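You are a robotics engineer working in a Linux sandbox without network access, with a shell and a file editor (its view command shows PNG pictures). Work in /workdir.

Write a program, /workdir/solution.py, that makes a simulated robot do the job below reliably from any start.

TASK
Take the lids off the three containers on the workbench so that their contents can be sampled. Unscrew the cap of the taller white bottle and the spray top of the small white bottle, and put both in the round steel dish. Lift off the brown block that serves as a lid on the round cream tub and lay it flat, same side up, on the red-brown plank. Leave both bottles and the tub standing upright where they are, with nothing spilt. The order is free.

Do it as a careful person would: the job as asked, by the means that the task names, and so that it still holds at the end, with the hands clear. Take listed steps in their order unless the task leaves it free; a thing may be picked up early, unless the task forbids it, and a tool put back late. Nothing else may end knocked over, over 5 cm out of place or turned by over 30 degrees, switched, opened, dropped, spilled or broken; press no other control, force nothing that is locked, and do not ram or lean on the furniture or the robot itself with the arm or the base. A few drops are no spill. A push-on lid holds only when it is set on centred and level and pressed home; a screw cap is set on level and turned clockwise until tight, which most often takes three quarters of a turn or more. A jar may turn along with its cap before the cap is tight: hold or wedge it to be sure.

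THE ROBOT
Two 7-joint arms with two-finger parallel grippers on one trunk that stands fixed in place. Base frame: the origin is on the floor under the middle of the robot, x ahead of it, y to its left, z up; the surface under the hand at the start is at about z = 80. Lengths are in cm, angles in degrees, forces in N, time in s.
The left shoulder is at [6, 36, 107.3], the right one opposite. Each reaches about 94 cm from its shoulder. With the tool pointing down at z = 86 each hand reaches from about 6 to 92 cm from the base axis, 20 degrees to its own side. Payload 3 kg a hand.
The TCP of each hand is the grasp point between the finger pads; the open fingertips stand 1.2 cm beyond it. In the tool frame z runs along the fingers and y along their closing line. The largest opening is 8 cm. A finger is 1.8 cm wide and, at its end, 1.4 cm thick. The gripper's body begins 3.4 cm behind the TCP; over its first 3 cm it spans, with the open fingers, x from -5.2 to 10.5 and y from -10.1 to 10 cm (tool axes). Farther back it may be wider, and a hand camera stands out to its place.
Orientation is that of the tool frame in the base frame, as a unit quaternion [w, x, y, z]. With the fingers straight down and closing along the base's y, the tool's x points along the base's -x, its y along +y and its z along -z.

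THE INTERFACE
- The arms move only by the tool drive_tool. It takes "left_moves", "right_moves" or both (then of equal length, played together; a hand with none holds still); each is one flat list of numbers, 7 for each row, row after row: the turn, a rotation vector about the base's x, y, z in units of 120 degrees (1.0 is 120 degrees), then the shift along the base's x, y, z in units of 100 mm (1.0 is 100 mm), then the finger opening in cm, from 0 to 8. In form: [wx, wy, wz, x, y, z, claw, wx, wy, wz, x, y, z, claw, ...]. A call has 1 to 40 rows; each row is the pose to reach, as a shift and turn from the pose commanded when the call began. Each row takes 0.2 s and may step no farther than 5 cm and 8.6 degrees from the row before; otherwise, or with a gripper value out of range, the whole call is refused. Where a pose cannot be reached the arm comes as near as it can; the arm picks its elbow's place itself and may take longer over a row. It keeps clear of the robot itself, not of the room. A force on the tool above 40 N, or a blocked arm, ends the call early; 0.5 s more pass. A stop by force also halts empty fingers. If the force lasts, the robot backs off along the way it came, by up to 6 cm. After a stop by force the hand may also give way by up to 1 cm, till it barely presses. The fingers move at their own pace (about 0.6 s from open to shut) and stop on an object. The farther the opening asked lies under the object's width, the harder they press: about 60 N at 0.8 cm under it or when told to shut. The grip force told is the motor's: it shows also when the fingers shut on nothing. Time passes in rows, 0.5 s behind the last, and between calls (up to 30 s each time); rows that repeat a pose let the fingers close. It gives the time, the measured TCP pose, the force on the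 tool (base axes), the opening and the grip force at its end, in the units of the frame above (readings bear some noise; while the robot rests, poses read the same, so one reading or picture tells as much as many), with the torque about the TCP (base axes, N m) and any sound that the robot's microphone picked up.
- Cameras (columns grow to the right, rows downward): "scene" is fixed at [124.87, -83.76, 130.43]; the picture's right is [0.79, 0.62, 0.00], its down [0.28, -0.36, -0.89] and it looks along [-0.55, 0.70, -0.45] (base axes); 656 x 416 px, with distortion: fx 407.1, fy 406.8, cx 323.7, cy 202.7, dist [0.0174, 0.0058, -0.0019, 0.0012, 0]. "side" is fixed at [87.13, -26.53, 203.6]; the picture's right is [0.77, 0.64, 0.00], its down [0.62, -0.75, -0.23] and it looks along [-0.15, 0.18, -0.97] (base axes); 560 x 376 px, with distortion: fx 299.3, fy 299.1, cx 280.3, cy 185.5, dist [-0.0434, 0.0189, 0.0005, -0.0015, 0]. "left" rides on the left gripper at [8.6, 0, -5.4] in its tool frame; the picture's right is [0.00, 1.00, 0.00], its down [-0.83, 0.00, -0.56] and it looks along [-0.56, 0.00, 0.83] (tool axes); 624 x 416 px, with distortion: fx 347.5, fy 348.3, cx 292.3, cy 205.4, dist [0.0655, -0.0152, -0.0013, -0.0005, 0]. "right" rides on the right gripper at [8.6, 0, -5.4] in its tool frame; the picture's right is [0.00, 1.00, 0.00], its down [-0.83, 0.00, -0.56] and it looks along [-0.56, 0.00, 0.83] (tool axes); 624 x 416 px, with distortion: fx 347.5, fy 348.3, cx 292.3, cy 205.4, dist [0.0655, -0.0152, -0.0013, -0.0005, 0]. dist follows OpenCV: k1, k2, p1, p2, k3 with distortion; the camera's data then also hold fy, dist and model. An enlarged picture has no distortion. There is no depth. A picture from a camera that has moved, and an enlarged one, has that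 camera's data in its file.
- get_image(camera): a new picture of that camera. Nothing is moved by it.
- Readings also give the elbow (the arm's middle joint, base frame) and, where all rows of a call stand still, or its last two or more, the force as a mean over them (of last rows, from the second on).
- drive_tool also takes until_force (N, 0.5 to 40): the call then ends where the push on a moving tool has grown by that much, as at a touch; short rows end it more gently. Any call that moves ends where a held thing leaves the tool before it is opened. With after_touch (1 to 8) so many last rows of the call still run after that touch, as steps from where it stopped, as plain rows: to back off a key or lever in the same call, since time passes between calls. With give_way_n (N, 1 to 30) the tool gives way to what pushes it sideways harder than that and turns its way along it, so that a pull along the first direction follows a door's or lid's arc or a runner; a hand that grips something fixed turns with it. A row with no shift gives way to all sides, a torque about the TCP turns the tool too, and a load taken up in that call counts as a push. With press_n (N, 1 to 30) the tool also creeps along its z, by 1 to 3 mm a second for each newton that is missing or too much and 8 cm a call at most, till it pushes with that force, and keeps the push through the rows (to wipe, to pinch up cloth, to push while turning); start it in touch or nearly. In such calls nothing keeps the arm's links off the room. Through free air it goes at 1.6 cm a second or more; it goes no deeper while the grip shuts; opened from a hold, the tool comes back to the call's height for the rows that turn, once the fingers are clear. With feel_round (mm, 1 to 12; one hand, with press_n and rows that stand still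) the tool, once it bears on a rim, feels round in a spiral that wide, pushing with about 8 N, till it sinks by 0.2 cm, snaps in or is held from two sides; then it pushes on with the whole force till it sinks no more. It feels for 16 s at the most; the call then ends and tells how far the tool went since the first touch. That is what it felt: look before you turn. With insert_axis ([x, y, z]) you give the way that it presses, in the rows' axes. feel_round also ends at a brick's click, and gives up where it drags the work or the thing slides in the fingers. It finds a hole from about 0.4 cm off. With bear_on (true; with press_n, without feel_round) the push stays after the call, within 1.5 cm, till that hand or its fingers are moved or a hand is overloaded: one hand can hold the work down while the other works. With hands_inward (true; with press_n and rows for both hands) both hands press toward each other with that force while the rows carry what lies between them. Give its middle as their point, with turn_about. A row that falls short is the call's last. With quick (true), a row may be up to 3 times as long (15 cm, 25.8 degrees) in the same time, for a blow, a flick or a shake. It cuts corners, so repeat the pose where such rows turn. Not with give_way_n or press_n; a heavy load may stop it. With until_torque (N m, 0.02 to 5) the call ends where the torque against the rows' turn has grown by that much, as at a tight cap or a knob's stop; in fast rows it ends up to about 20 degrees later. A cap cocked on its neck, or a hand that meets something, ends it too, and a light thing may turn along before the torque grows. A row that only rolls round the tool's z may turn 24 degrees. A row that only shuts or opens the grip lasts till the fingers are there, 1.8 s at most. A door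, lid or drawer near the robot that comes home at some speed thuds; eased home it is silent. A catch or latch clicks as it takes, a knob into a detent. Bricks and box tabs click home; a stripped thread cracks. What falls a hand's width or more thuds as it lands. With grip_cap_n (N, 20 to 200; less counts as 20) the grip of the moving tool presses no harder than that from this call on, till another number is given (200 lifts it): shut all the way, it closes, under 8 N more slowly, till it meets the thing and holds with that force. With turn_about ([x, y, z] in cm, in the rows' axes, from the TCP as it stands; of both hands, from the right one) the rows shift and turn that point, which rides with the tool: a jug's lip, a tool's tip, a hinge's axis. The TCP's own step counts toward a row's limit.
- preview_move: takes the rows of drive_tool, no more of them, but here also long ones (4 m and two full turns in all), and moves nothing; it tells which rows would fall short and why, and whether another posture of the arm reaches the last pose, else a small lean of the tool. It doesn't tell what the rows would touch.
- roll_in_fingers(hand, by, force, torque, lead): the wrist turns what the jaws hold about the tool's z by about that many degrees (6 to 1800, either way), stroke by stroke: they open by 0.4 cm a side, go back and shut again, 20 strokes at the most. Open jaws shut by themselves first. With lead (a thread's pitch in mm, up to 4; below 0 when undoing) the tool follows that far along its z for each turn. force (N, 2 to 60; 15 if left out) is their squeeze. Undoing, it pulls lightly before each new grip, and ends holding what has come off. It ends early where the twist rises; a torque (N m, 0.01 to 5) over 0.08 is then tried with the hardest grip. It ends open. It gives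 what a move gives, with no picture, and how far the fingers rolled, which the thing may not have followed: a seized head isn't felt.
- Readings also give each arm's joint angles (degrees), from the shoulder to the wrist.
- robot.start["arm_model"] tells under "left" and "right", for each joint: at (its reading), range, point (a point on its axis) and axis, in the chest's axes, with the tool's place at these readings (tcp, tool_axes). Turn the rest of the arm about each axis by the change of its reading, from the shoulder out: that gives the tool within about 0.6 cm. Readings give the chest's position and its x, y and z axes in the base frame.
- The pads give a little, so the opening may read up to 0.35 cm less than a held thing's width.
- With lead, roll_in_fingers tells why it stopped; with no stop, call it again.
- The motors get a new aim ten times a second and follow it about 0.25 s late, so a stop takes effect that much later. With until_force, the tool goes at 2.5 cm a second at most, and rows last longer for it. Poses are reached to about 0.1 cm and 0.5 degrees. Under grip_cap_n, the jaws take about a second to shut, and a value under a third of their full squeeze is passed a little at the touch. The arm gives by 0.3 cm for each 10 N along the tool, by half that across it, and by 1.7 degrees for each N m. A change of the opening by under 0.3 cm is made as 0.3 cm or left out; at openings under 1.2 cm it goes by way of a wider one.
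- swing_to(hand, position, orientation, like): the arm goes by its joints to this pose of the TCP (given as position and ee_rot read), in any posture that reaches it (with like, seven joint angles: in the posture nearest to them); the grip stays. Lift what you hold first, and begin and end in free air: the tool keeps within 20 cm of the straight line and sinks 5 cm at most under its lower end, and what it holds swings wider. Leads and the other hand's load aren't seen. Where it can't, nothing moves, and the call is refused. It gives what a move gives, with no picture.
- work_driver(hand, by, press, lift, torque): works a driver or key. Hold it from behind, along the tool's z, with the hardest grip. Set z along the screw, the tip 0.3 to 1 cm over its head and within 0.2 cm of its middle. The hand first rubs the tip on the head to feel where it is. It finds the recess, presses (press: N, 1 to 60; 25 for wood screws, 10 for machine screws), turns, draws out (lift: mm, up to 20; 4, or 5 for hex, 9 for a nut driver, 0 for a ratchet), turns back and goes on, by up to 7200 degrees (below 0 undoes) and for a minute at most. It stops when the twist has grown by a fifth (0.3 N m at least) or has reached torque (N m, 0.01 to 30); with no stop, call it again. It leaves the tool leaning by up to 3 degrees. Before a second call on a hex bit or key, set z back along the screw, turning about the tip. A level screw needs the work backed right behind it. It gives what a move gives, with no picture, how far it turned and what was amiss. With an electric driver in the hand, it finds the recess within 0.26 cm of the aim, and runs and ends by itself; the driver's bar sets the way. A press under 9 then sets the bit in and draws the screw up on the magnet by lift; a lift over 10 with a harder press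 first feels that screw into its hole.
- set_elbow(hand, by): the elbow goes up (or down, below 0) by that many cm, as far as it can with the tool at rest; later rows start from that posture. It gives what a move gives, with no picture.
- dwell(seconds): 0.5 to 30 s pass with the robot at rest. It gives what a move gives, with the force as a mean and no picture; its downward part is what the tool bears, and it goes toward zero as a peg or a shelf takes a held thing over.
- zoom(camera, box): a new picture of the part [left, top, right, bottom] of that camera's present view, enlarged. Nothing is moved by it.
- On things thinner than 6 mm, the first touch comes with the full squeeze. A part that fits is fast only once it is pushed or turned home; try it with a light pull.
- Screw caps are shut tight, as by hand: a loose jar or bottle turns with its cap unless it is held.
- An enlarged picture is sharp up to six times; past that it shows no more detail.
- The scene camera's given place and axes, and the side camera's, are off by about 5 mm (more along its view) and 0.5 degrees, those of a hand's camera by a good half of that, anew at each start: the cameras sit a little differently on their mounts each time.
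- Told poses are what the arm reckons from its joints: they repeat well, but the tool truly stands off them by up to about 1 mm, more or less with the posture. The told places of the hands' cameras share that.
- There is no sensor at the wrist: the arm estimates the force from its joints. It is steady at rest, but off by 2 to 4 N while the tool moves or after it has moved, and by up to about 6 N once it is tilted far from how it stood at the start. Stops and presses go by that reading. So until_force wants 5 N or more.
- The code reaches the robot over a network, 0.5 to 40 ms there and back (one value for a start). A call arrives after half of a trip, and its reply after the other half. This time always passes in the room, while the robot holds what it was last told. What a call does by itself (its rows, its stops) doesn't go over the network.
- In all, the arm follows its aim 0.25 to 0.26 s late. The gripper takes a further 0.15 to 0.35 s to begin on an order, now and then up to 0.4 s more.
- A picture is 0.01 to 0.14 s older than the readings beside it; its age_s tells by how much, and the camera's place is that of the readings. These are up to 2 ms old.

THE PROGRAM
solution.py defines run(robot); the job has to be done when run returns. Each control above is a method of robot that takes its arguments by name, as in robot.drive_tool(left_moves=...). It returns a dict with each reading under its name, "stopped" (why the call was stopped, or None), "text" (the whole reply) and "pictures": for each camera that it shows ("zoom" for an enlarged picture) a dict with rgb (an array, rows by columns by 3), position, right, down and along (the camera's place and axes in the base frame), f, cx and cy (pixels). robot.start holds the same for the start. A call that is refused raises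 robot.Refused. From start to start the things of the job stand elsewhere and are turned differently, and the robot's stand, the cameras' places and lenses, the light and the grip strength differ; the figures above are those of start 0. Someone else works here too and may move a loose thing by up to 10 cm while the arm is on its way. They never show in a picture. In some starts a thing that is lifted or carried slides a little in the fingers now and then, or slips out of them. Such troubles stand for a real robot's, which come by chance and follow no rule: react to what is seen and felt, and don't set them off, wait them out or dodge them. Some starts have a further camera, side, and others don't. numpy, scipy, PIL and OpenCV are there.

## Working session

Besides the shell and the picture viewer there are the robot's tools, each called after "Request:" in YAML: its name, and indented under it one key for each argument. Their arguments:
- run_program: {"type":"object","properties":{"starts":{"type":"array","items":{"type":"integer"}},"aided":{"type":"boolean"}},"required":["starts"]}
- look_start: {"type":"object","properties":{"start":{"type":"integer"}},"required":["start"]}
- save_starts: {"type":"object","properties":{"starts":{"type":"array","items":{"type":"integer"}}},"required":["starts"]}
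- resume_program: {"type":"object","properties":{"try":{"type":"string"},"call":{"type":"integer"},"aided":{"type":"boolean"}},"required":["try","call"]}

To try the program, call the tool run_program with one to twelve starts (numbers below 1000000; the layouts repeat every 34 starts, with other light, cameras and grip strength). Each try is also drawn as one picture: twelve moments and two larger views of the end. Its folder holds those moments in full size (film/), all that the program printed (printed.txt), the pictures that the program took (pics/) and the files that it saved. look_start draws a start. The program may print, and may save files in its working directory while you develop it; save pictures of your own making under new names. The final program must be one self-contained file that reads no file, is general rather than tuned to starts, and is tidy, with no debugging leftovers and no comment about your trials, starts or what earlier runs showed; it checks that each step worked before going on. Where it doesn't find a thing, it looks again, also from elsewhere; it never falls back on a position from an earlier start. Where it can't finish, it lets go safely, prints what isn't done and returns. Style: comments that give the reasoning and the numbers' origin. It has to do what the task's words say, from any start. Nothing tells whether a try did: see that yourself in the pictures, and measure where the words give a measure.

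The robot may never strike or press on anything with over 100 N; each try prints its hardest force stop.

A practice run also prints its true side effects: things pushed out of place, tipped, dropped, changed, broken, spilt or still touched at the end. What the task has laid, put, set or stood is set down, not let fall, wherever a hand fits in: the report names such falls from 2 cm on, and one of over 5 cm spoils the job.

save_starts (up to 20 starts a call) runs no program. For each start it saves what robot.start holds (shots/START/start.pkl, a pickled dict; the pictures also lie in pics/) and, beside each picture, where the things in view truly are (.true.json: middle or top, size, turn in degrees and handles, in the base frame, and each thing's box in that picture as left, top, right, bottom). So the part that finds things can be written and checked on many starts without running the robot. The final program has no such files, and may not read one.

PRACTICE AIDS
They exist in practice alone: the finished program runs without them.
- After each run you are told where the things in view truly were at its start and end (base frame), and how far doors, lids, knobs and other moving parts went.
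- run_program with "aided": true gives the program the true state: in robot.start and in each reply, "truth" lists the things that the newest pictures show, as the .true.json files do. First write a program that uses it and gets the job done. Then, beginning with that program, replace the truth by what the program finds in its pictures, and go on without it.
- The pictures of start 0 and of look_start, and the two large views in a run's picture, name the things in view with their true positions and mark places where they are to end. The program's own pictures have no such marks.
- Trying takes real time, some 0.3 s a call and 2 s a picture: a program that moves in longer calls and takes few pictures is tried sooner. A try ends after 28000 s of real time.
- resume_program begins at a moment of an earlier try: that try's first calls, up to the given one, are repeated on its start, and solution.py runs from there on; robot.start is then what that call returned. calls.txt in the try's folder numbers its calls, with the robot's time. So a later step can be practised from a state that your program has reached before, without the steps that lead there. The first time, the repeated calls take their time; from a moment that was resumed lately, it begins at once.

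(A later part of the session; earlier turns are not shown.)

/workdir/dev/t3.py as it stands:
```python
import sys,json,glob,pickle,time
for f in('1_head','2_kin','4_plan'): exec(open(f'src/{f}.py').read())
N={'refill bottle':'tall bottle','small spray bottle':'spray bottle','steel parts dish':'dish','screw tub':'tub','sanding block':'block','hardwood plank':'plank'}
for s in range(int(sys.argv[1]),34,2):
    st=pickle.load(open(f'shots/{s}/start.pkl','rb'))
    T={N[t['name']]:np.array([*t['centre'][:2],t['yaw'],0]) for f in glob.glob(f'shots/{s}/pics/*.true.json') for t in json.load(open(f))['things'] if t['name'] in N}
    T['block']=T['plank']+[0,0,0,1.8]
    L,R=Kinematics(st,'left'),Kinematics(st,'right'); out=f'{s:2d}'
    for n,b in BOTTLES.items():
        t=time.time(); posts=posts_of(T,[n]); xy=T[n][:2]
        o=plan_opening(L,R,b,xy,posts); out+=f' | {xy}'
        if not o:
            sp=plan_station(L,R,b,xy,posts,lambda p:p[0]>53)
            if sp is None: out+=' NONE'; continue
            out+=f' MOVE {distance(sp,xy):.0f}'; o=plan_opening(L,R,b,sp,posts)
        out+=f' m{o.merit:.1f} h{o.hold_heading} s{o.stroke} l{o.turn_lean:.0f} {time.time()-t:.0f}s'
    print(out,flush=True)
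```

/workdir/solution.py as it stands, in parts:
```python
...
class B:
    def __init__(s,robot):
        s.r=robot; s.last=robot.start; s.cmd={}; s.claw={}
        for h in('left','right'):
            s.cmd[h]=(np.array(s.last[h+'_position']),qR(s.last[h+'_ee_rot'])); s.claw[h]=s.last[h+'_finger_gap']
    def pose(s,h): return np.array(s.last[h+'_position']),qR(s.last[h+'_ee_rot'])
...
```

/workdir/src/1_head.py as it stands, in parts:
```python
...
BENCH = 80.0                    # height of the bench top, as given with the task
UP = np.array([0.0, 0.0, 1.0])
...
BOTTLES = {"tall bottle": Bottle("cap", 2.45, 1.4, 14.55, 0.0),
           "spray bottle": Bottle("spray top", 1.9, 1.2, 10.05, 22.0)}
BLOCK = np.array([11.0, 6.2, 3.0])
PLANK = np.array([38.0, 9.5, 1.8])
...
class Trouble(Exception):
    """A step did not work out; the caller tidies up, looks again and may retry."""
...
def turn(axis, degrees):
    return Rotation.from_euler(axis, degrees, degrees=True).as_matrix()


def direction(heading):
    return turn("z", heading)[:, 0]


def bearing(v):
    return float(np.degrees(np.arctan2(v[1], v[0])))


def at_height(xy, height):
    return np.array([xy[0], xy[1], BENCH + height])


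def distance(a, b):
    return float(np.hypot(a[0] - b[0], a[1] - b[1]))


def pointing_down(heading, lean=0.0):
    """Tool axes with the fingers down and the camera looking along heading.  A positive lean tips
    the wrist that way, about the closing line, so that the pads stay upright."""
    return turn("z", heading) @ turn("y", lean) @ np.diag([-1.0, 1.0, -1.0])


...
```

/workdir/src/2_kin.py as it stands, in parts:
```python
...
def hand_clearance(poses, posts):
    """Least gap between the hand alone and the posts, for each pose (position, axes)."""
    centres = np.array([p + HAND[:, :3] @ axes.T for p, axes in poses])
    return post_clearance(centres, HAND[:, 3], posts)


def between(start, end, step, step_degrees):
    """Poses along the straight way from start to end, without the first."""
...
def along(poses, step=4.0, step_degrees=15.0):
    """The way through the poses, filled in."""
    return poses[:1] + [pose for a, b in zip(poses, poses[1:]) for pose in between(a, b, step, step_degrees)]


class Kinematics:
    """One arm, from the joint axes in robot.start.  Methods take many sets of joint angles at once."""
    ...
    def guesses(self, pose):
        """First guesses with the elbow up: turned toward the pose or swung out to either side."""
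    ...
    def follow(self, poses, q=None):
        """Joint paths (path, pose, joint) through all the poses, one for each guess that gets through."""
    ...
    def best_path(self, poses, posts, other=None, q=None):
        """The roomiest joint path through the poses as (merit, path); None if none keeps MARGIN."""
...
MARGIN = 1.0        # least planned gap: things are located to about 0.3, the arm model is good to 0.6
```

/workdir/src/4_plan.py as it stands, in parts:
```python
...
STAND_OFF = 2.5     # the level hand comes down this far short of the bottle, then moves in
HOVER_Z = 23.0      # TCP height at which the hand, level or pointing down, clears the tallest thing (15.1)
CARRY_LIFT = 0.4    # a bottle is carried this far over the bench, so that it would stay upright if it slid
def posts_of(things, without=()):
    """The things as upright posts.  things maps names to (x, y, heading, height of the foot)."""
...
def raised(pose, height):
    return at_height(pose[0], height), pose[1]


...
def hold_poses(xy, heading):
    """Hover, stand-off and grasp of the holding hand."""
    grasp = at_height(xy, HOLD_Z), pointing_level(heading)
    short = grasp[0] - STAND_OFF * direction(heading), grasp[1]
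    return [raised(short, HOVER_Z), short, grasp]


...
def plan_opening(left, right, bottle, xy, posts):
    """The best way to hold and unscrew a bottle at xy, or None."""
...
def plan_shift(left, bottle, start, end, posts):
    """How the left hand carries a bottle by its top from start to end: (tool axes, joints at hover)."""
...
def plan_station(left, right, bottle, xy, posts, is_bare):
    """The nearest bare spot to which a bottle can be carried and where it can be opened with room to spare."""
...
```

```bash
cd /workdir
cat >> src/4_plan.py <<'E'


def plan_block(right, block, plank, posts):
    """How the right hand takes the block and lays it along the plank, as near the middle as it
    reaches: (grasp pose, shift along the plank, turn of the block, joints at hover), or None."""
    # The fingertips end 0.5 over the block's underside, clear of the tub, which is the wider.
    pick = at_height(block, block[3] + 1.75)
    align = (plank[2] - block[2] + 90) % 180 - 90
    toward = np.sign((right.shoulder[:2] - plank[:2]) @ direction(plank[2])[:2])
    for shift, lean in itertools.product((0, 3, 6, 9, 11.5, -4, -8), (0, -12, 12, -24, 24)):
        plans = []
        for heading, spin in itertools.product((block[2], block[2] + 180), (align, align - 180 * np.sign(align))):
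            grasp = pick, pointing_down(heading, lean)
            way = block_way(grasp, block, plank, toward * shift, spin)
            poses = along([raised(grasp, HOVER_Z), grasp, *way, raised(way[-1], HOVER_Z)])
            found = hand_clearance(poses, posts).min() >= MARGIN and right.best_path(poses, posts)
            if found:
                plans.append((found[0] - abs(spin) / 90, grasp, toward * shift, spin, found[1][0]))
        if plans:
            return max(plans, key=lambda plan: plan[0])[1:]
    return None


def block_way(grasp, block, plank, shift, spin):
    """From the grasp: up by 2, over to the plank while turning, and down onto it."""
    lifted = at_height(grasp[0], max(block[3], PLANK[2]) + 3.75)
    laid = at_height(plank[:2] + shift * direction(plank[2])[:2], PLANK[2] + 1.75)
    over = np.r_[laid[:2], lifted[2]]
    way = [(lifted + (over - lifted) * t, turn("z", spin * t) @ grasp[1]) for t in (0, 0.5, 1)]
    return way + [(laid, way[-1][1])]
E
cat > src/5_motion.py <<'E'


# ---------------------------------------------------------------- moving the hands

class Hand:
    """One arm's controls.  rig holds the robot, its last readings and the known things."""

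    def __init__(self, rig, side):
        self.rig, self.side = rig, side
        self.kin = Kinematics(rig.reading, side)
        self.aim = self.pose            # the commanded pose, from which drive_tool's rows count
        self.claw = 8.0

    def read(self, name):
        return np.array(self.rig.reading[f"{self.side}_{name}"])

    @property
    def pose(self):
        w, x, y, z = self.read("ee_rot")
        return self.read("position"), Rotation.from_quat([x, y, z, w]).as_matrix()

    @property
    def joints(self):
        return self.read("joint angles")

    @property
    def balls(self):
        return self.kin.balls(self.joints)[0], self.kin.radius

    def holds(self, width):
        """Whether the fingers press on something about that wide (the pads give by up to 0.35)."""
        return -0.5 < self.read("finger_gap") - width < 0.4 and self.read("finger_force") > 8

    def drive(self, poses, **options):
        """Play the poses as rows.  Gives why the robot stopped early, or None."""
        for first in range(0, len(poses), 40):
            rows = [[*Rotation.from_matrix(axes @ self.aim[1].T).as_rotvec(degrees=True) / 120,
                     *(position - self.aim[0]) / 10, self.claw] for position, axes in poses[first:first + 40]]
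            stopped = self.rig.call("drive_tool", **{f"{self.side}_moves": np.ravel(rows).tolist()}, **options)
            self.aim = self.pose if stopped else poses[first:first + 40][-1]
            if stopped:
                return stopped
        return None

    def go(self, *poses, step=4.0, **options):
        """Go through the poses along straight lines; anything met on the way is trouble."""
        stopped = self.drive(along([self.aim, *poses], step, 8.0)[1:], **options)
        miss = np.linalg.norm(self.pose[0] - poses[-1][0])
        if stopped or miss > 1.0:
            self.aim = self.pose
            raise Trouble(f"the {self.side} hand did not arrive: {stopped or 'out of reach'}")

    def nudge(self, shift, **options):
        self.go((self.aim[0] + shift, self.aim[1]), **options)

    def rise(self, height=HOVER_Z):
        if self.aim[0][2] < BENCH + height - 0.5:
            self.go(raised(self.aim, height))

    def set_claw(self, opening, force=None):
        self.claw = opening
        self.drive([self.aim], **({"grip_cap_n": force} if force else {}))

    def touch_down(self, height):
        """Lower to that TCP height and up to 0.5 beyond, ending at the first touch.  The force
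        reading wanders by up to 4 in motion, hence 7."""
        if self.aim[0][2] > BENCH + height + 1.5:
            self.go(raised(self.aim, height + 1.2), step=2.0)
        return self.drive(between(self.aim, raised(self.aim, height - 0.5), 0.25, 8.0), until_force=7)

    def travel(self, pose, joints):
        """Go to a pose in free air and take up that posture.  The arm swings by its joints, at the
        lowest of several heights at which the swing keeps 3 from everything."""
        posts, other = posts_of(self.rig.things), self.rig.other(self).balls
        best = None
        for height in (HOVER_Z, HOVER_Z + 7, HOVER_Z + 14, HOVER_Z + 22):
            ends = [self.kin.follow(along([end, raised(end, max(height, end[0][2] - BENCH))]), q)
                    for end, q in ((self.aim, self.joints), (pose, joints))]
            if all(len(end) for end in ends):
                swing = np.linspace(ends[0][0, -1], ends[1][0, -1], 25)
                room = self.kin.room(swing, posts, other)
                if best is None or room > best[0]:
                    best = room, height, swing
                if room >= 3:
                    break
        if best is None or best[0] < 0:
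            raise Trouble(f"no free way for the {self.side} hand")
        _, height, swing = best
        self.rise(height)
        # Short swings cannot stray far from the way that was checked.
        pieces = int(np.ceil(max(1.0, np.abs(swing[-1] - swing[0])[:6].max() / 70)))
        for q in np.linspace(swing[0], swing[-1], pieces + 1)[1:]:
            position, axes = self.kin.pose(q)
            x, y, z, w = Rotation.from_matrix(axes).as_quat()
            stopped = self.rig.call("swing_to", hand=self.side, position=position.tolist(),
                                    orientation=[float(v) for v in (w, x, y, z)], like=q.tolist())
            self.aim = self.pose
            if stopped:
                raise Trouble(f"the {self.side} arm's swing was stopped: {stopped}")
        self.go(pose)

    def visit(self, poses, clear_of=None):
        """Travel to the first of the poses that the arm reaches with room to spare."""
        posts, other = posts_of(self.rig.things), self.rig.other(self).balls
        for pose in poses:
            paths = [path for path in self.kin.follow([pose], np.vstack([self.joints, self.kin.guesses(pose)]))
                     if self.kin.room(path, posts, other) >= 3
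                     and (clear_of is None or self.kin.room(path, posts, clear_of) >= 3)]
            if paths:
                # An upright elbow (joint 3 near 0) first, then the shortest swing.
                path = min(paths, key=lambda p: 3 * abs(p[0, 2]) + np.abs(p[0] - self.joints).max() / 3)
                return self.travel(pose, path[0])
        raise Trouble(f"the {self.side} hand finds no place to go")

    def park(self):
        """Out of the other arm's way: high up in front of its own shoulder."""
        y = self.kin.shoulder[1]
        self.visit([(at_height((42, y + np.sign(y) * out), 38), pointing_down(0)) for out in (4, 14)])
E
cat > src/6_task.py <<'E'


# ---------------------------------------------------------------- the job

MOVED = 0.8         # a thing found this far from where it was planned for has been moved: plan anew


class Job:
    def __init__(self, robot):
        self.robot, self.reading = robot, robot.start
        self.left, self.right = Hand(self, "left"), Hand(self, "right")
        self.things = {}            # name: (x, y, heading, height of the foot over the bench)
        self.opened = set()         # bottles whose top is off
        self.homes = {}             # bottle: where it stood before it was carried off
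        self.eyes = Eyes(self)

    def call(self, control, **arguments):
        try:
            self.reading = getattr(self.robot, control)(**arguments)
        except self.robot.Refused as refusal:
            raise Trouble(f"{control} was refused: {refusal}") from refusal
        return self.reading["stopped"]

    def other(self, hand):
        return self.right if hand is self.left else self.left

    def view(self, hand, xy, headings, clear_of=None):
        """Look at a spot from 30 over the bench; the camera's axis meets the bench 15 ahead of the TCP."""
        hand.visit([(at_height(xy[:2] - back * direction(heading)[:2], height), pointing_down(heading))
                    for back, height in ((15, 30), (22, 38)) for heading in headings], clear_of)
        self.eyes.look(hand)

    def confirm(self, hand, name, planned):
        """Look again on the way to a thing; gives its fresh place unless something has been moved."""
        self.eyes.look(hand, need=name)
        for key, place in planned.items():
            if key not in self.things or distance(self.things[key], place) > MOVED:
                if key == name or distance(place, planned[name]) < 45:
                    raise Trouble(f"the {key} has been moved")
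        return self.things[name]

    # ------------------------------------------------------------ the block

    def lay_block(self):
        hand = self.right
        self.left.park()
        self.view(hand, self.things["plank"], (0, -30, 30))
        self.view(hand, self.things["block"], (20, 0, 50))
        planned = dict(self.things)
        posts = posts_of(planned, ("block", "tub", "plank"))
        plan = plan_block(hand.kin, planned["block"], planned["plank"], posts)
        if plan is None:
            raise Trouble("no way to take the block to the plank")
        grasp, shift, spin, joints = plan
        hand.set_claw(8.0)
        hand.travel(raised(grasp, HOVER_Z), joints)
        for over in (None, 5.5):
            if over:
                hand.go((grasp[0] + over * UP, grasp[1]))
            block = self.confirm(hand, "block", planned)
            grasp = np.r_[block[:2], grasp[0][2]], grasp[1]
        hand.go((grasp[0] + 4 * UP, grasp[1]))
        hand.go(grasp, until_force=10)
        hand.set_claw(0.0, force=45)
        if not hand.holds(BLOCK[1]):
            raise Trouble("the fingers missed the block")
        del self.things["block"]
        way = block_way(grasp, block, self.things["plank"], shift, spin)
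        hand.go(way[0], step=1.0)
        hand.go(*way[1:3], step=2.5)
        self.confirm(hand, "plank", {"plank": planned["plank"]})
        hand.touch_down(way[3][0][2] - BENCH)
        if not hand.holds(BLOCK[1]):
            raise Trouble("the block slipped out")
        hand.set_claw(8.0)
        self.things["block"] = np.array([*hand.pose[0][:2], planned["plank"][2], PLANK[2]])
        hand.rise()

    # ------------------------------------------------------------ the bottles

    def shift_bottle(self, name, goal):
        """Carry a bottle by its top to goal, just clear of the bench."""
        hand, bottle = self.left, BOTTLES[name]
        planned = dict(self.things)
        plan = plan_shift(hand.kin, bottle, planned[name][:2], goal, posts_of(planned, [name]))
        if plan is None:
            raise Trouble(f"no free way to carry the {name}")
        axes, joints = plan
        self.right.park()
        hand.set_claw(6.0)
        hand.travel((at_height(planned[name], HOVER_Z), axes), joints)
        place = self.confirm(hand, name, planned)
        hand.go((at_height(place, bottle.grip_z + 4.5), axes))
        place = self.confirm(hand, name, planned)
        hand.go((at_height(place, bottle.grip_z), axes), until_force=10)
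        hand.set_claw(0.0, force=40)
        width = 2 * bottle.lid_radius - (0.4 if name in self.opened else 0.0)
        if not hand.holds(width):
            raise Trouble(f"the fingers missed the {name}")
        self.homes.setdefault(name, place[:2])
        start = hand.aim[0] + CARRY_LIFT * UP
        end = np.r_[goal, start[2]]
        ramp = np.linspace(0, np.pi, 6 + int(1.2 * np.linalg.norm(end - start)))     # 6.5 cm/s at most
        stopped = hand.drive([(start + (end - start) * t, axes) for t in (1 - np.cos(ramp)) / 2])
        hand.nudge(-CARRY_LIFT * UP)
        hand.set_claw(6.0)
        self.things[name] = np.array([*hand.pose[0][:2], 0.0, 0.0])
        hand.rise()
        self.eyes.look(hand, need=name)
        if stopped or distance(self.things[name], goal) > 1.2:
            raise Trouble(f"the {name} did not get there")

    def hold_bottle(self, name, plan):
        """Bring the right hand's fingers round the bottle while the left hand's camera watches."""
        hand, planned = self.right, dict(self.things)
        hover, short, grasp = hold_poses(planned[name], plan.hold_heading)
        holder = hand.kin.balls(plan.hold_joints)[0], hand.kin.radius
        self.view(self.left, planned[name], (-90, -60, -120, -30), clear_of=holder)
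        self.confirm(self.left, name, planned)
        hand.set_claw(8.0)
        hand.travel(hover, plan.hold_joints)
        place = self.confirm(self.left, name, planned)
        hover, short, grasp = hold_poses(place, plan.hold_heading)
        hand.go(raised(short, 17.0))
        self.confirm(self.left, name, planned)
        hand.go(short, step=1.5)
        place = self.confirm(hand, name, planned)
        hand.go(hold_poses(place, plan.hold_heading)[2], step=1.0)
        hand.set_claw(0.0, force=50)
        if not hand.holds(2 * BOTTLES[name].radius):
            raise Trouble(f"the holding hand missed the {name}")

    def unscrew(self, name, plan):
        """Turn the top off stroke by stroke; ends with it in the left hand, clear of the neck."""
        hand, bottle = self.left, BOTTLES[name]
        open_claw = 2 * bottle.lid_radius + 1.2
        first = pointing_down(plan.turn_heading, plan.turn_lean)
        hand.set_claw(open_claw + 0.6)
        hand.travel((at_height(self.things[name], HOVER_Z), first), plan.turn_joints)
        place = self.confirm(hand, name, {name: self.things[name]})
        hand.go((at_height(place, bottle.grip_z + 4.5), first))
        top = at_height(self.confirm(hand, name, {name: place}), bottle.grip_z)
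        hand.go((top, first), until_force=10)
        turned = 0.0
        while turned < 900:
            hand.set_claw(0.0, force=200)
            if not hand.holds(2 * bottle.lid_radius):
                raise Trouble(f"the fingers missed the {bottle.lid}")
            # The thread rises 0.4 a turn.  Once the top is loose, 0.25 more keeps a pull of 3 on
            # it, so that it comes off where the thread ends instead of being wrenched there.
            loose = turned >= 45
            rise = plan.stroke / 900 + 0.25 * loose
            angles = np.linspace(0, plan.stroke, int(plan.stroke / 7.5) + 1)[1:]
            rows = [(top + rise * min(1.0, 0.4 + angle / plan.stroke) * UP, turn("z", angle) @ first) for angle in angles]
            stopped = hand.drive(rows, **({"until_torque": 0.6} if loose else {}))
            turned += plan.stroke
            dbg("stroke", stopped, hand)
            # Pulled 0.7, a top that is still on its thread follows by less than half of that.
            before = hand.pose[0][2]
            hand.drive([(hand.aim[0] + 0.7 * UP, hand.aim[1])])
            dbg("pull", hand.pose[0][2] - before, hand)
            if hand.pose[0][2] - before > 0.55:
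                if not hand.drive(between(hand.aim, raised(hand.aim, bottle.grip_z + 3.5), 0.5, 8.0), until_force=10):
                    self.opened.add(name)
                    return
            now = hand.aim[1]
            hand.drive([(top + plan.stroke / 900 * UP, now)])
            hand.set_claw(open_claw)
            top = top + plan.stroke / 900 * UP * (turned < 360)
            hand.go((top, first))
        raise Trouble(f"the {bottle.lid} does not come off")

    def put_in_dish(self, lid, width, heading):
        hand = self.left
        dish = self.things["dish"]
        posts, other = posts_of(self.things, ("dish", "cap", "spray top")), self.right.balls
        plans = []
        for spin in range(-120, 121, 30):
            axes = pointing_down(heading + spin)
            side = 1.8 * direction(heading + spin)[:2]
            others = [self.things[key][:2] for key in ("cap", "spray top") if key in self.things]
            spot = max((dish[:2] + side, dish[:2] - side), key=lambda s: min([distance(s, o) for o in others], default=0))
            apart = min([distance(spot, o) for o in others], default=4)
            way = [raised(hand.aim, HOVER_Z - 3), (at_height(spot, HOVER_Z - 3), axes), (at_height(spot, 1.4), axes)]
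            found = hand.kin.best_path(along([hand.aim, *way]), posts, other, hand.joints)
            if found:
                plans.append((found[0] + 3 * min(apart, 3.4) - abs(spin) / 90, way))
        if not plans:
            raise Trouble("no way to the dish")
        way = max(plans, key=lambda plan: plan[0])[1]
        hand.go(*way[:2], step=3.0)
        self.confirm(hand, "dish", {"dish": dish})
        hand.go(raised(way[2], 6))
        hand.touch_down(1.4)
        dbg("set", None, hand)
        if not hand.holds(width):
            raise Trouble(f"the {lid} slipped out")
        hand.set_claw(width + 0.8)
        self.things[lid] = np.array([*hand.pose[0][:2], 0.0, 0.0])
        hand.rise()

    def let_go_of_bottle(self):
        hand = self.right
        hand.set_claw(8.0)
        hand.nudge(-STAND_OFF * hand.aim[1][:, 2], step=1.0)
        hand.rise()

    def open_bottle(self, name):
        bottle = BOTTLES[name]
        self.right.park()
        self.view(self.left, self.things[name], (-30, -60, 0))
        arms = self.left.kin, self.right.kin
        plan = plan_opening(*arms, bottle, self.things[name][:2], posts_of(self.things, [name]))
        if plan is None:
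            spot = plan_station(*arms, bottle, self.things[name][:2], posts_of(self.things, [name]), self.eyes.is_bare)
            if spot is None:
                raise Trouble(f"no spot where both hands can work on the {name}")
            self.shift_bottle(name, spot)
            plan = plan_opening(*arms, bottle, self.things[name][:2], posts_of(self.things, [name]))
            if plan is None:
                raise Trouble(f"the hands cannot work on the {name} here")
        self.hold_bottle(name, plan)
        self.unscrew(name, plan)
        self.put_in_dish(bottle.lid, 2 * bottle.lid_radius, bearing(-self.left.aim[1][:, 0]))
        self.left.park()
        self.let_go_of_bottle()

    def put_back(self, name):
        self.right.park()
        self.view(self.left, self.things[name], (-30, -60, 0))
        self.shift_bottle(name, self.homes[name])
        del self.homes[name]

    def withdraw(self):
        for hand in (self.left, self.right):
            hand.aim = hand.pose
            if hand.aim[1][2, 2] > -0.5 and hand.aim[0][2] < BENCH + 10:
                self.let_go_of_bottle()
            else:
                hand.set_claw(min(8.0, float(hand.read("finger_gap")) + 1.5))
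                hand.rise()

    def attempt(self, step, *arguments):
        for _ in range(3):
            try:
                return step(*arguments)
            except Trouble as trouble:
                print(f"{trouble}; trying again")
                self.withdraw()


def run(robot):
    job = Job(robot)
    job.eyes.survey()
    job.attempt(job.lay_block)
    for name in BOTTLES:
        job.attempt(job.open_bottle, name)
        if name in job.homes:
            job.attempt(job.put_back, name)
    job.left.park()
    job.right.park()
E
cat > dev/stub_eyes.py <<'E'


NAMES={'refill bottle':'tall bottle','small spray bottle':'spray bottle','steel parts dish':'dish','screw tub':'tub','sanding block':'block','hardwood plank':'plank','bottle cap':'cap','sprayer collar':'spray top'}
def truth_of(r):
    return {NAMES[t['name']]:t for t in r.get('truth',[]) if t['name'] in NAMES}
JOB=[]
def dbg(tag,v,hand):
    T=truth_of(hand.rig.reading)
    print('   ',tag,v if not isinstance(v,float) else round(v,2),hand.read('position'),hand.read('contact_force'),hand.read('wrist_torque')[2],hand.read('finger_gap'),hand.read('finger_force'),[(k[:5],T[k]['centre'][2],T[k]['yaw']) for k in T if distance(T[k]['centre'],hand.pose[0])<2.5])
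class Eyes:
    def __init__(s,rig):
        s.rig=rig; s.prev=truth_of(rig.reading); s.n=0
        call=rig.call
        def wrapped(control,**a):
            before={h.side:h.pose[0] for h in(rig.left,rig.right)}
            out=call(control,**a); s.n+=1
            T=truth_of(rig.reading); hands=(rig.left,rig.right)
            for k,t in T.items():
                if k in s.prev:
                    d=np.array(t['centre'])-s.prev[k]['centre']
                    near=[h for h in hands if np.linalg.norm(before[h.side]-s.prev[k]['centre'])<8.5 and h.claw==0]
                    if near: d=d-(near[0].pose[0]-before[near[0].side])
                    if np.linalg.norm(d)>0.6 or abs(t['tilt']-s.prev[k]['tilt'])>8:
                        print('JUMP call',s.n,'t',rig.reading['t'],k,'held' if near else '',s.prev[k]['centre'],t['centre'],s.prev[k]['yaw'],t['yaw'],t['tilt'],'dist',[(round(float(np.linalg.norm(before[h.side]-s.prev[k]['centre']))),round(float(np.linalg.norm(h.pose[0]-s.prev[k]['centre'])))) for h in hands],out)
            for h in hands:
                if h.claw==0 and h.read('finger_force')<8: print('LOOSE',s.n,rig.reading['t'],h.side,h.read('finger_gap'))
            s.prev.update(T)
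            return out
        rig.call=wrapped
    def survey(s): s.look(None)
    def look(s,hand,need=None):
        for k,t in s.prev.items():
            if k in('cap','spray top'): continue
            if k=='block' and s.rig.right.claw==0 and s.rig.right.holds(6.2): continue
            s.rig.things[k]=np.array([*t['centre'][:2],t['yaw'],max(0,t['foot_top_z'][0]-80)])
    def is_bare(s,p): return p[0]>54
E
cat > dev/build_aided.sh <<'E'
cd /workdir; cat src/1_head.py src/2_kin.py dev/stub_eyes.py src/4_plan.py src/5_motion.py src/6_task.py > solution.py
E
sh dev/build_aided.sh; python3 -c "import solution"
```

```text
(no output)
```

Request:
run_program:
  starts: [0]
  aided: true

```text
start 0: the program ran to its end; ended at 254 s after 164 calls; force stops 0; side effects: none; picture: runs/010_start0/film.png
truly, at the start (base frame, cm): refill bottle middle [74.5, 32.3, 87.4], turned -115.0 degrees; steel parts dish middle [60.4, 53.2, 81.9], turned -151.0 degrees; small spray bottle middle [66.4, 24.0, 85.1], turned -83.0 degrees; sanding block middle [73.0, -5.0, 90.0], turned 90.0 degrees; hardwood plank middle [86.5, -34.0, 80.9], turned 161.0 degrees; spray button middle [66.4, 24.0, 91.5], slid to -0.0 (shut 0.0, open 0.4); bottle cap middle [74.5, 32.3, 94.3], turned -115.0 degrees; sprayer collar middle [66.4, 24.0, 89.8], turned -83.0 degrees; screw tub middle [73.0, -5.0, 84.3], turned 90.0 degrees
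truly, at the end (base frame, cm): refill bottle middle [74.5, 32.3, 87.4], turned -115.0 degrees; steel parts dish middle [60.3, 53.3, 81.9], turned -151.0 degrees; small spray bottle middle [66.3, 24.0, 85.1], turned -74.0 degrees; sanding block middle [86.4, -34.0, 83.3], turned -19.0 degrees; hardwood plank middle [86.5, -34.0, 80.9], turned 161.0 degrees; spray button middle [60.6, 52.4, 82.8], slid to -0.0 (shut 0.0, open 0.4); sprayer collar middle [60.6, 52.4, 81.1], turned -157.0 degrees; bottle cap middle [61.1, 54.9, 81.2], turned -116.0 degrees
truly, parts that move: spray button slides from 0 (shut) to 4 (open) mm: -0 at the start, -0 to -0 on the way, -0 at the end; blower trigger slides from 0 (shut) to 7 (open) mm: -0 at the start, -0 to -0 on the way, -0 at the end
6.3  24.1  90.17] [-0.3  0.9 -1.2] -0.04 2.29 60.0 [('spray', 85.1, -74.0), ('spray', 89.9, -34.0)]
    pull 0.37 [66.28 24.11 90.54] [ 2.1  3.2 -8.4] -0.06 2.29 60.1 [('spray', 85.5, -74.0), ('spray', 90.2, -34.0)]
    stroke None [66.27 24.   90.41] [ 1.7 -0.3 -4.8] 0.02 2.3 60.0 [('spray', 85.3, -74.0), ('spray', 90.1, 26.0)]
    pull 0.35 [66.33 24.   90.76] [  2.9   0.7 -11. ] 0.07 2.3 60.1 [('spray', 85.6, -74.0), ('spray', 90.5, 26.0)]
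    stroke None [66.28 23.98 90.43] [ 1.5 -0.2 -3.9] -0.02 2.3 60.5 [('spray', 85.2, -74.0), ('spray', 90.1, 86.0)]
    pull 0.33 [66.27 24.01 90.76] [ 2.4 -0.2 -9.9] -0.03 2.3 60.3 [('spray', 85.6, -74.0), ('spray', 90.5, 86.0)]
    stroke None [66.26 23.99 90.5 ] [ 2.3  0.8 -4.3] 0.07 2.29 60.1 [('spray', 85.3, -74.0), ('spray', 90.2, 146.0)]
    pull 0.36 [66.32 24.01 90.86] [ 3.4  1.5 -9.3] 0.11 2.29 60.2 [('spray', 85.6, -74.0), ('spray', 90.6, 146.0)]
    stroke None [66.26 23.99 90.69] [-1.   0.8 -2.4] 0.05 2.3 59.8 [('spray', 85.1, -74.0), ('spray', 90.4, -153.0)]
JUMP call 147 t 227.8 spray bottle held [66.3, 24.0, 85.1] [66.3, 24.0, 85.1] -74.0 -74.0 0 dist [(6, 6), (1, 1)] None
    pull 0.7 [66.25 24.03 91.39] [-0.2 -0.1 -0.8] -0.04 2.3 59.7 [('spray', 85.1, -74.0), ('spray', 91.1, -153.0)]
JUMP call 148 t 229.4 spray bottle held [66.3, 24.0, 85.1] [66.3, 24.0, 85.1] -74.0 -74.0 0 dist [(6, 9), (1, 1)] None
JUMP call 149 t 232.7 spray top held [66.3, 24.0, 93.3] [60.5, 51.7, 99.7] -153.0 -155.0 22 dist [(0, 29), (7, 7)] None
JUMP call 151 t 234.9 dish held [60.3, 53.3, 81.9] [60.3, 53.3, 81.9] -151.0 -151.0 0 dist [(5, 2), (30, 30)] None
JUMP call 151 t 234.9 cap held [61.1, 54.8, 81.2] [61.1, 54.8, 81.2] -117.0 -117.0 0 dist [(6, 4), (32, 32)] None
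JUMP call 152 t 236.7 dish held [60.3, 53.3, 81.9] [60.3, 53.3, 81.9] -151.0 -151.0 0 dist [(2, 2), (30, 30)] stopped in row 6 (left hand): the force on the tool changed by as much as was asked; the commanded pose now lies on the row's line, as far along as the tool got
JUMP call 152 t 236.7 cap held [61.1, 54.8, 81.2] [61.1, 54.8, 81.2] -117.0 -117.0 0 dist [(4, 3), (32, 32)] stopped in row 6 (left hand): the force on the tool changed by as much as was asked; the commanded pose now lies on the row's line, as far along as the tool got
    set None [60.46 51.49 81.76] [-0.2  0.   0.2] -0.06 2.3 60.0 [('dish', 81.9, -151.0), ('spray', 81.5, -155.0)]
JUMP call 153 t 237.8 spray top  [60.5, 51.7, 81.5] [60.6, 52.4, 81.1] -155.0 -157.0 0 dist [(0, 0), (29, 29)] None
```

View /workdir/runs/010_start0/film.png

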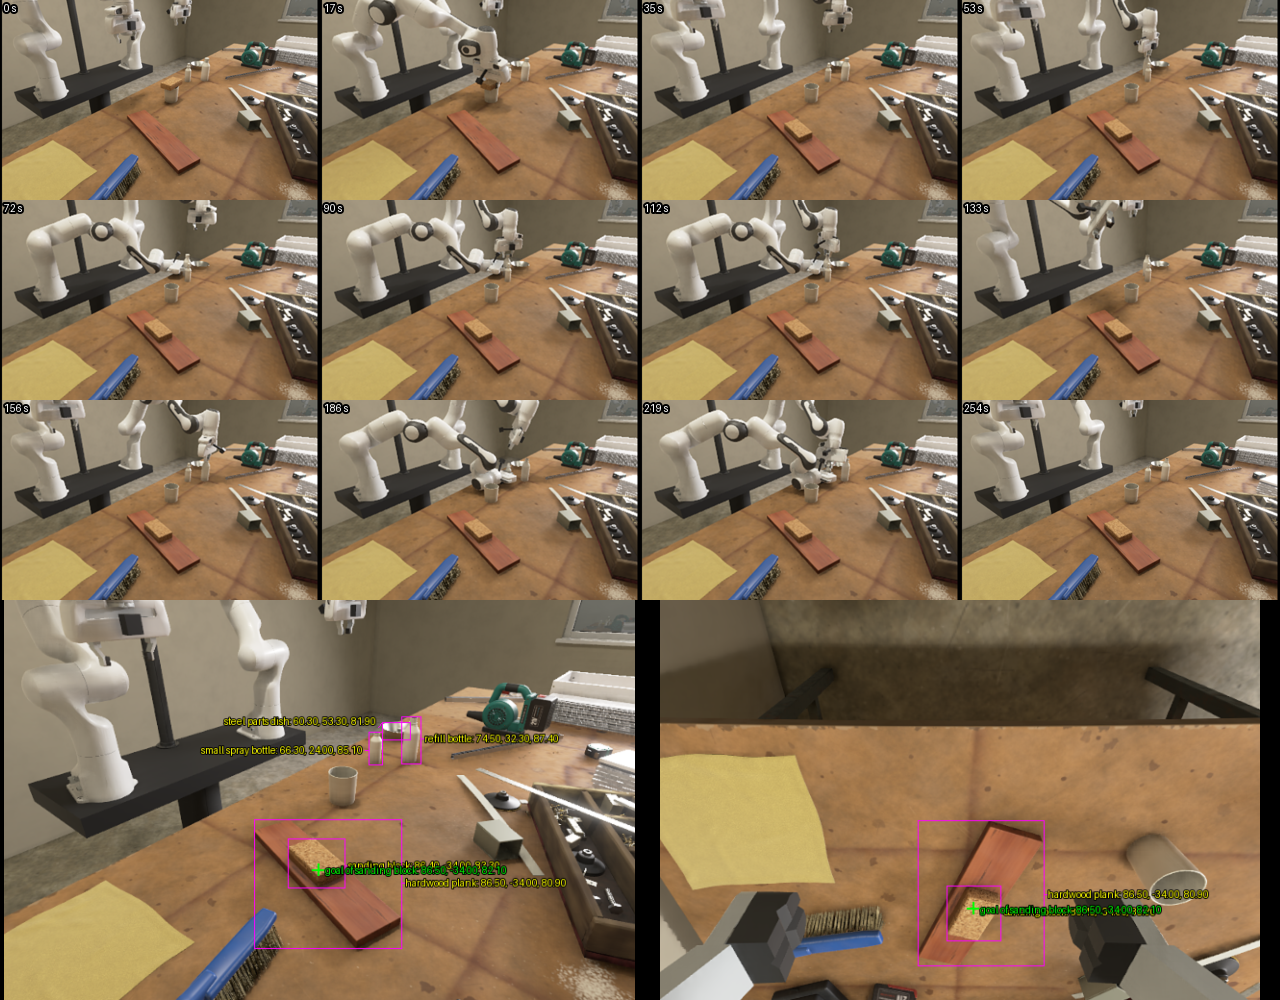

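```bash
cd /workdir; grep -v JUMP runs/010_start0/printed.txt | head -12 | cut -c1-260
```

```text
    stroke None [60.54 32.35 94.67] [-2.1  2.1  0.7] -0.07 2.75 59.9 [('tall ', 87.4, -115.0), ('cap', 94.5, -25.0)]
    pull 0.37 [60.49 32.35 95.04] [-1.   1.8 -5.6] -0.09 2.75 60.2 [('tall ', 87.8, -115.0), ('cap', 94.8, -25.0)]
    stroke None [60.52 32.37 94.84] [-1.3  3.3 -4.7] -0.05 2.75 59.6 [('tall ', 87.5, -115.0), ('cap', 94.7, 65.0)]
    pull 0.45 [60.53 32.39 95.29] [  1.    1.3 -12. ] -0.07 2.75 60.4 [('tall ', 88.0, -115.0), ('cap', 95.1, 65.0)]
    stroke None [60.58 32.3  94.98] [ 0.   2.5 -4.7] 0.04 2.75 59.8 [('tall ', 87.5, -115.0), ('cap', 94.8, 154.0)]
    pull 0.42 [60.49 32.39 95.4 ] [  0.9   3.1 -11.5] -0.01 2.75 59.9 [('tall ', 88.0, -115.0), ('cap', 95.2, 154.0)]
    stroke None [60.53 32.31 95.22] [-1.7  0.9 -0.4] -0.09 2.75 59.8 [('tall ', 87.4, -115.0), ('cap', 95.0, -117.0)]
    pull 0.66 [60.53 32.3  95.88] [-1.4  1.  -0.5] -0.06 2.75 60.4 [('tall ', 87.4, -115.0), ('cap', 95.7, -117.0)]
    set None [61.17 54.83 81.62] [-1.2  1.8  1.3] -0.01 2.75 60.0 [('dish', 81.9, -151.0), ('cap', 81.4, -117.0)]
    stroke None [66.3  24.1  90.17] [-0.3  0.9 -1.2] -0.04 2.29 60.0 [('spray', 85.1, -74.0), ('spray', 89.9, -34.0)]
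    pull 0.37 [66.28 24.11 90.54] [ 2.1  3.2 -8.4] -0.06 2.29 60.1 [('spray', 85.5, -74.0), ('spray', 90.2, -34.0)]
    stroke None [66.27 24.   90.41] [ 1.7 -0.3 -4.8] 0.02 2.3 60.0 [('spray', 85.3, -74.0), ('spray', 90.1, 26.0)]
```

```bash
cd /workdir
python3 - <<'E'
s=open('dev/stub_eyes.py').read()
a=s.index("            before={h.side"); b=s.index("            for h in hands:\n")
s=s[:a]+'''            before={h.side:(h.pose,h.claw) for h in(rig.left,rig.right)}
            out=call(control,**a); s.n+=1
            T=truth_of(rig.reading); hands=(rig.left,rig.right)
            for k,t in T.items():
                if k in s.prev:
                    c0,c1=np.array(s.prev[k]['centre']),np.array(t['centre']); d=c1-c0
                    near=[h for h in hands if np.linalg.norm(before[h.side][0][0]-c0)<9 and h.claw==0]
                    ds=[np.linalg.norm(d)]+[np.linalg.norm((c1-h.pose[0])@h.pose[1]-(c0-before[h.side][0][0])@before[h.side][0][1]) for h in near]
                    if min(ds)>0.45 and not(k=='spray top' and c1[2]<82 and min(ds)<1.2):
                        print('JUMP call',s.n,'t',rig.reading['t'],k,'held' if near else '',round(min(ds),1),s.prev[k]['centre'],t['centre'],s.prev[k]['yaw'],t['yaw'],t['tilt'],'dist',[(round(float(np.linalg.norm(before[h.side][0][0]-c0))),round(float(np.linalg.norm(h.pose[0]-c0)))) for h in hands],out)
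'''+s[b:]
s=s.replace("def dbg(tag,v,hand):\n","def dbg(tag,v,hand):\n    if not(isinstance(v,str) and tag=='stroke'): return\n")
open('dev/stub_eyes.py','w').write(s)
E
sh dev/build_aided.sh
```

```text
(no output)
```

Request:
run_program:
  starts: [1,2,4,5,13,14]
  aided: true

```text
start 1: the program ran to its end; ended at 195 s after 123 calls; force stops 0; side effects: none; picture: runs/011_start1/film.png
truly, at the start (base frame, cm): refill bottle middle [60.5, -1.2, 87.4], turned -170.0 degrees; steel parts dish middle [55.4, 33.0, 81.9], turned -11.0 degrees; small spray bottle middle [71.1, 16.6, 85.1], turned -42.0 degrees; sanding block middle [68.0, -10.0, 90.0], turned 90.0 degrees; hardwood plank middle [61.4, -39.0, 80.9], turned -84.0 degrees; spray button middle [71.1, 16.6, 91.5], slid to -0.0 (shut 0.0, open 0.4); bottle cap middle [60.5, -1.2, 94.3], turned -170.0 degrees; sprayer collar middle [71.1, 16.6, 89.8], turned -42.0 degrees; screw tub middle [68.0, -10.0, 84.3], turned 90.0 degrees
truly, at the end (base frame, cm): refill bottle middle [60.4, -1.3, 87.4], turned -170.0 degrees; steel parts dish middle [55.4, 33.0, 81.9], turned -11.0 degrees; small spray bottle middle [71.2, 16.5, 85.1], turned -41.0 degrees; sanding block middle [61.4, -38.9, 83.3], turned 96.0 degrees; hardwood plank middle [61.4, -39.0, 80.9], turned -84.0 degrees; spray button middle [54.9, 32.2, 82.8], slid to -0.0 (shut 0.0, open 0.4); sprayer collar middle [54.9, 32.2, 81.1], turned -46.0 degrees; bottle cap middle [57.0, 33.8, 81.2], turned 100.0 degrees
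truly, parts that move: spray button slides from 0 (shut) to 4 (open) mm: -0 at the start, -0 to -0 on the way, -0 at the end

start 2: the program ran to its end; ended at 316 s after 202 calls; force stops 0; side effects: spray bottle tipped; spilled 17 ml or g; spray bottle was pushed out of place; something was spilt; picture: runs/011_start2/film.png
truly, at the start (base frame, cm): refill bottle middle [63.1, 11.1, 87.4], turned -127.0 degrees; steel parts dish middle [66.7, 48.0, 81.9], turned -84.0 degrees; small spray bottle middle [73.6, 17.3, 85.1], turned 164.0 degrees; sanding block middle [73.0, -10.0, 90.0], turned 90.0 degrees; hardwood plank middle [57.5, -40.9, 80.9], turned 88.0 degrees; bottle cap middle [63.1, 11.1, 94.3], turned -127.0 degrees; spray button middle [73.6, 17.3, 91.5], slid to -0.0 (shut 0.0, open 0.4); sprayer collar middle [73.6, 17.3, 89.8], turned 164.0 degrees; screw tub middle [73.0, -10.0, 84.3], turned 90.0 degrees
truly, at the end (base frame, cm): refill bottle middle [63.0, 11.0, 87.4], turned -127.0 degrees; steel parts dish middle [66.7, 48.0, 81.9], turned -84.0 degrees; small spray bottle middle [76.2, 16.9, 81.9], turned -119.0 degrees; sanding block middle [57.5, -40.9, 83.3], turned 88.0 degrees; hardwood plank middle [57.5, -40.9, 80.9], turned 88.0 degrees; spray button middle [66.4, 46.8, 82.8], slid to -0.0 (shut 0.0, open 0.4); sprayer collar middle [66.4, 46.8, 81.1], turned 169.0 degrees
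truly, parts that move: spray button slides from 0 (shut) to 4 (open) mm: -0 at the start, -0 to -0 on the way, -0 at the end; battery release button slides from 0 (shut) to 4 (open) mm: -0 at the start, -0 to -0 on the way, -0 at the end
the hands cannot work on the spray bottle here; trying again
JUMP call 97 t 155.9 spray bottle held 0.5 [68.6, 25.5, 85.1] [66.8, 28.8, 85.1] 162.0 163.0 0 dist [(5, 7), (78, 78)] None
JUMP call 97 t 155.9 spray top held 0.5 [68.6, 25.5, 89.8] [66.7, 28.7, 89.8] 162.0 163.0 0 dist [(0, 4), (76, 76)] None
JUMP call 146 t 235.3 spray bottle  1.4 [66.9, 29.0, 85.1] [67.6, 27.8, 85.1] 173.0 166.0 0 dist [(43, 43), (1, 1)] None
JUMP call 162 t 264.4 spray bottle held 2.0 [67.5, 27.8, 85.1] [71.9, 18.7, 85.3] 160.0 161.0 25 dist [(5, 13), (80, 80)] None
JUMP call 164 t 267.2 spray bottle  5.7 [72.0, 18.7, 85.3] [76.2, 16.9, 81.9] 161.0 -119.0 90 dist [(6, 6), (74, 74)] None
the spray bottle did not get there; trying again
LOOSE 179 288.9 left 0.0
the fingers missed the spray bottle; trying again
the fingers missed the spray bottle; trying again

start 4: the program ran to its end; ended at 254 s after 159 calls; force stops 0; side effects: none; picture: runs/011_start4/film.png
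truly, at the start (base frame, cm): refill bottle middle [53.4, 17.4, 87.4], turned 94.0 degrees; steel parts dish middle [76.4, 25.2, 81.9], turned 134.0 degrees; small spray bottle middle [59.2, 25.5, 85.1], turned 46.0 degrees; sanding block middle [73.0, -5.0, 90.0], turned 90.0 degrees; hardwood plank middle [87.2, -24.1, 80.9], turned -166.0 degrees; bottle cap middle [53.4, 17.4, 94.3], turned 94.0 degrees; spray button middle [59.2, 25.5, 91.5], slid to -0.0 (shut 0.0, open 0.4); sprayer collar middle [59.2, 25.5, 89.8], turned 46.0 degrees; screw tub middle [73.0, -5.0, 84.3], turned 90.0 degrees
truly, at the end (base frame, cm): refill bottle middle [53.4, 17.5, 87.4], turned 105.0 degrees; steel parts dish middle [76.5, 25.3, 81.9], turned 134.0 degrees; small spray bottle middle [59.2, 25.4, 85.1], turned 48.0 degrees; sanding block middle [87.3, -24.1, 83.3], turned 14.0 degrees; hardwood plank middle [87.2, -24.1, 80.9], turned -166.0 degrees
truly, parts that move: spray button slides from 0 (shut) to 4 (open) mm: -0 at the start, -0 to -0 on the way, -0 at the end; battery release button slides from 0 (shut) to 4 (open) mm: -0 at the start, -0 to -0 on the way, -0 at the end

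start 5: the program ran to its end; ended at 249 s after 152 calls; force stops 0; side effects: none; picture: runs/011_start5/film.png
truly, at the start (base frame, cm): refill bottle middle [75.1, 18.7, 87.4], turned 111.0 degrees; steel parts dish middle [67.5, 52.6, 81.9], turned -16.0 degrees; small spray bottle middle [75.2, 37.5, 85.1], turned 163.0 degrees; sanding block middle [78.0, 0.0, 90.0], turned 90.0 degrees; hardwood plank middle [67.5, -31.5, 80.9], turned 127.0 degrees; spray button middle [75.2, 37.5, 91.5], slid to -0.0 (shut 0.0, open 0.4); bottle cap middle [75.1, 18.7, 94.3], turned 111.0 degrees; sprayer collar middle [75.2, 37.5, 89.8], turned 163.0 degrees; screw tub middle [78.0, 0.0, 84.3], turned 90.0 degrees
truly, at the end (base frame, cm): refill bottle middle [75.1, 18.8, 87.4], turned 113.0 degrees; steel parts dish middle [67.5, 52.7, 81.9], turned -15.0 degrees; small spray bottle middle [74.9, 37.3, 85.1], turned 159.0 degrees; sanding block middle [67.6, -31.5, 83.3], turned 127.0 degrees; hardwood plank middle [67.5, -31.5, 80.9], turned 127.0 degrees; spray button middle [67.3, 51.6, 82.8], slid to -0.0 (shut 0.0, open 0.4)
truly, parts that move: spray button slides from 0 (shut) to 4 (open) mm: -0 at the start, -0 to -0 on the way, -0 at the end

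start 13: the program ran to its end; ended at 316 s after 210 calls; force stops 0; side effects: none; picture: runs/011_start13/film.png
truly, at the start (base frame, cm): refill bottle middle [76.8, 13.2, 87.4], turned -84.0 degrees; steel parts dish middle [59.8, 32.0, 81.9], turned -1.0 degrees; small spray bottle middle [69.1, 7.5, 85.1], turned 12.0 degrees; sanding block middle [73.0, -10.0, 90.0], turned 90.0 degrees; hardwood plank middle [89.2, -24.0, 80.9], turned 3.0 degrees; spray button middle [69.1, 7.5, 91.5], slid to -0.0 (shut 0.0, open 0.4); bottle cap middle [76.8, 13.2, 94.3], turned -84.0 degrees; sprayer collar middle [69.1, 7.5, 89.8], turned 12.0 degrees; screw tub middle [73.0, -10.0, 84.3], turned 90.0 degrees
truly, at the end (base frame, cm): refill bottle middle [76.9, 13.3, 87.4], turned -78.0 degrees; steel parts dish middle [60.1, 31.7, 81.9], turned -1.0 degrees; small spray bottle middle [69.2, 7.5, 85.1], turned 12.0 degrees; sanding block middle [89.2, -23.9, 83.3], turned 3.0 degrees; hardwood plank middle [89.2, -24.0, 80.9], turned 3.0 degrees; spray button middle [59.2, 31.4, 82.8], slid to -0.0 (shut 0.0, open 0.4); sprayer collar middle [59.2, 31.4, 81.1], turned -56.0 degrees; bottle cap middle [61.4, 33.2, 81.2], turned -84.0 degrees
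truly, parts that move: spray button slides from 0 (shut) to 4 (open) mm: -0 at the start, -0 to -0 on the way, -0 at the end
JUMP call 33 t 55.6 tall bottle held 1.3 [76.8, 13.2, 87.4] [64.1, 13.0, 87.5] -84.0 -83.0 3 dist [(7, 16), (71, 71)] None
JUMP call 33 t 55.6 cap held 1.0 [76.8, 13.3, 94.4] [63.7, 12.9, 94.4] -84.0 -83.0 3 dist [(0, 14), (68, 68)] None
JUMP call 35 t 57.8 cap  0.8 [63.7, 12.9, 94.4] [64.4, 13.2, 94.4] -83.0 -83.0 1 dist [(1, 1), (62, 62)] None
the tall bottle did not get there; trying again
JUMP call 88 t 135.5 tall bottle  1.6 [64.5, 13.0, 87.4] [64.5, 14.6, 87.4] -75.0 -75.0 0 dist [(47, 47), (1, 1)] None
JUMP call 185 t 285.0 spray bottle held 1.1 [66.0, 9.1, 85.2] [68.3, 8.0, 85.3] 12.0 14.0 19 dist [(5, 6), (64, 64)] None
JUMP call 187 t 288.1 spray bottle  1.5 [68.3, 8.0, 85.3] [66.9, 8.6, 85.1] 14.0 16.0 0 dist [(5, 5), (64, 64)] None
the spray bottle did not get there; trying again

start 14: the program ran to its end; ended at 201 s after 130 calls; force stops 0; side effects: none; picture: runs/011_start14/film.png
truly, at the start (base frame, cm): refill bottle middle [57.8, 2.2, 87.4], turned 146.0 degrees; steel parts dish middle [56.7, 37.4, 81.9], turned 177.0 degrees; small spray bottle middle [56.1, 16.8, 85.1], turned -119.0 degrees; sanding block middle [73.0, -5.0, 90.0], turned 90.0 degrees; hardwood plank middle [82.5, -40.8, 80.9], turned -3.0 degrees; spray button middle [56.1, 16.8, 91.5], slid to -0.0 (shut 0.0, open 0.4); sprayer collar middle [56.1, 16.8, 89.8], turned -119.0 degrees; bottle cap middle [57.8, 2.2, 94.3], turned 146.0 degrees; screw tub middle [73.0, -5.0, 84.3], turned 90.0 degrees
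truly, at the end (base frame, cm): refill bottle middle [57.5, 2.4, 87.4], turned 148.0 degrees; steel parts dish middle [56.8, 37.4, 81.9], turned 177.0 degrees; small spray bottle middle [56.1, 16.8, 85.1], turned -123.0 degrees; sanding block middle [82.6, -40.8, 83.3], turned 177.0 degrees; hardwood plank middle [82.5, -40.8, 80.9], turned -3.0 degrees; spray button middle [57.3, 39.7, 82.8], slid to -0.0 (shut 0.0, open 0.4); sprayer collar middle [57.3, 39.7, 81.1], turned -93.0 degrees; bottle cap middle [57.4, 35.9, 81.2], turned 145.0 degrees
truly, parts that move: spray button slides from 0 (shut) to 4 (open) mm: -0 at the start, -0 to -0 on the way, -0 at the end; battery release button slides from 0 (shut) to 4 (open) mm: -0 at the start, -0 to -0 on the way, -0 at the end
JUMP call 61 t 95.7 cap held 0.8 [57.6, 2.4, 95.6] [57.6, 2.4, 97.0] 146.0 146.0 5 dist [(0, 2), (10, 10)] None
```

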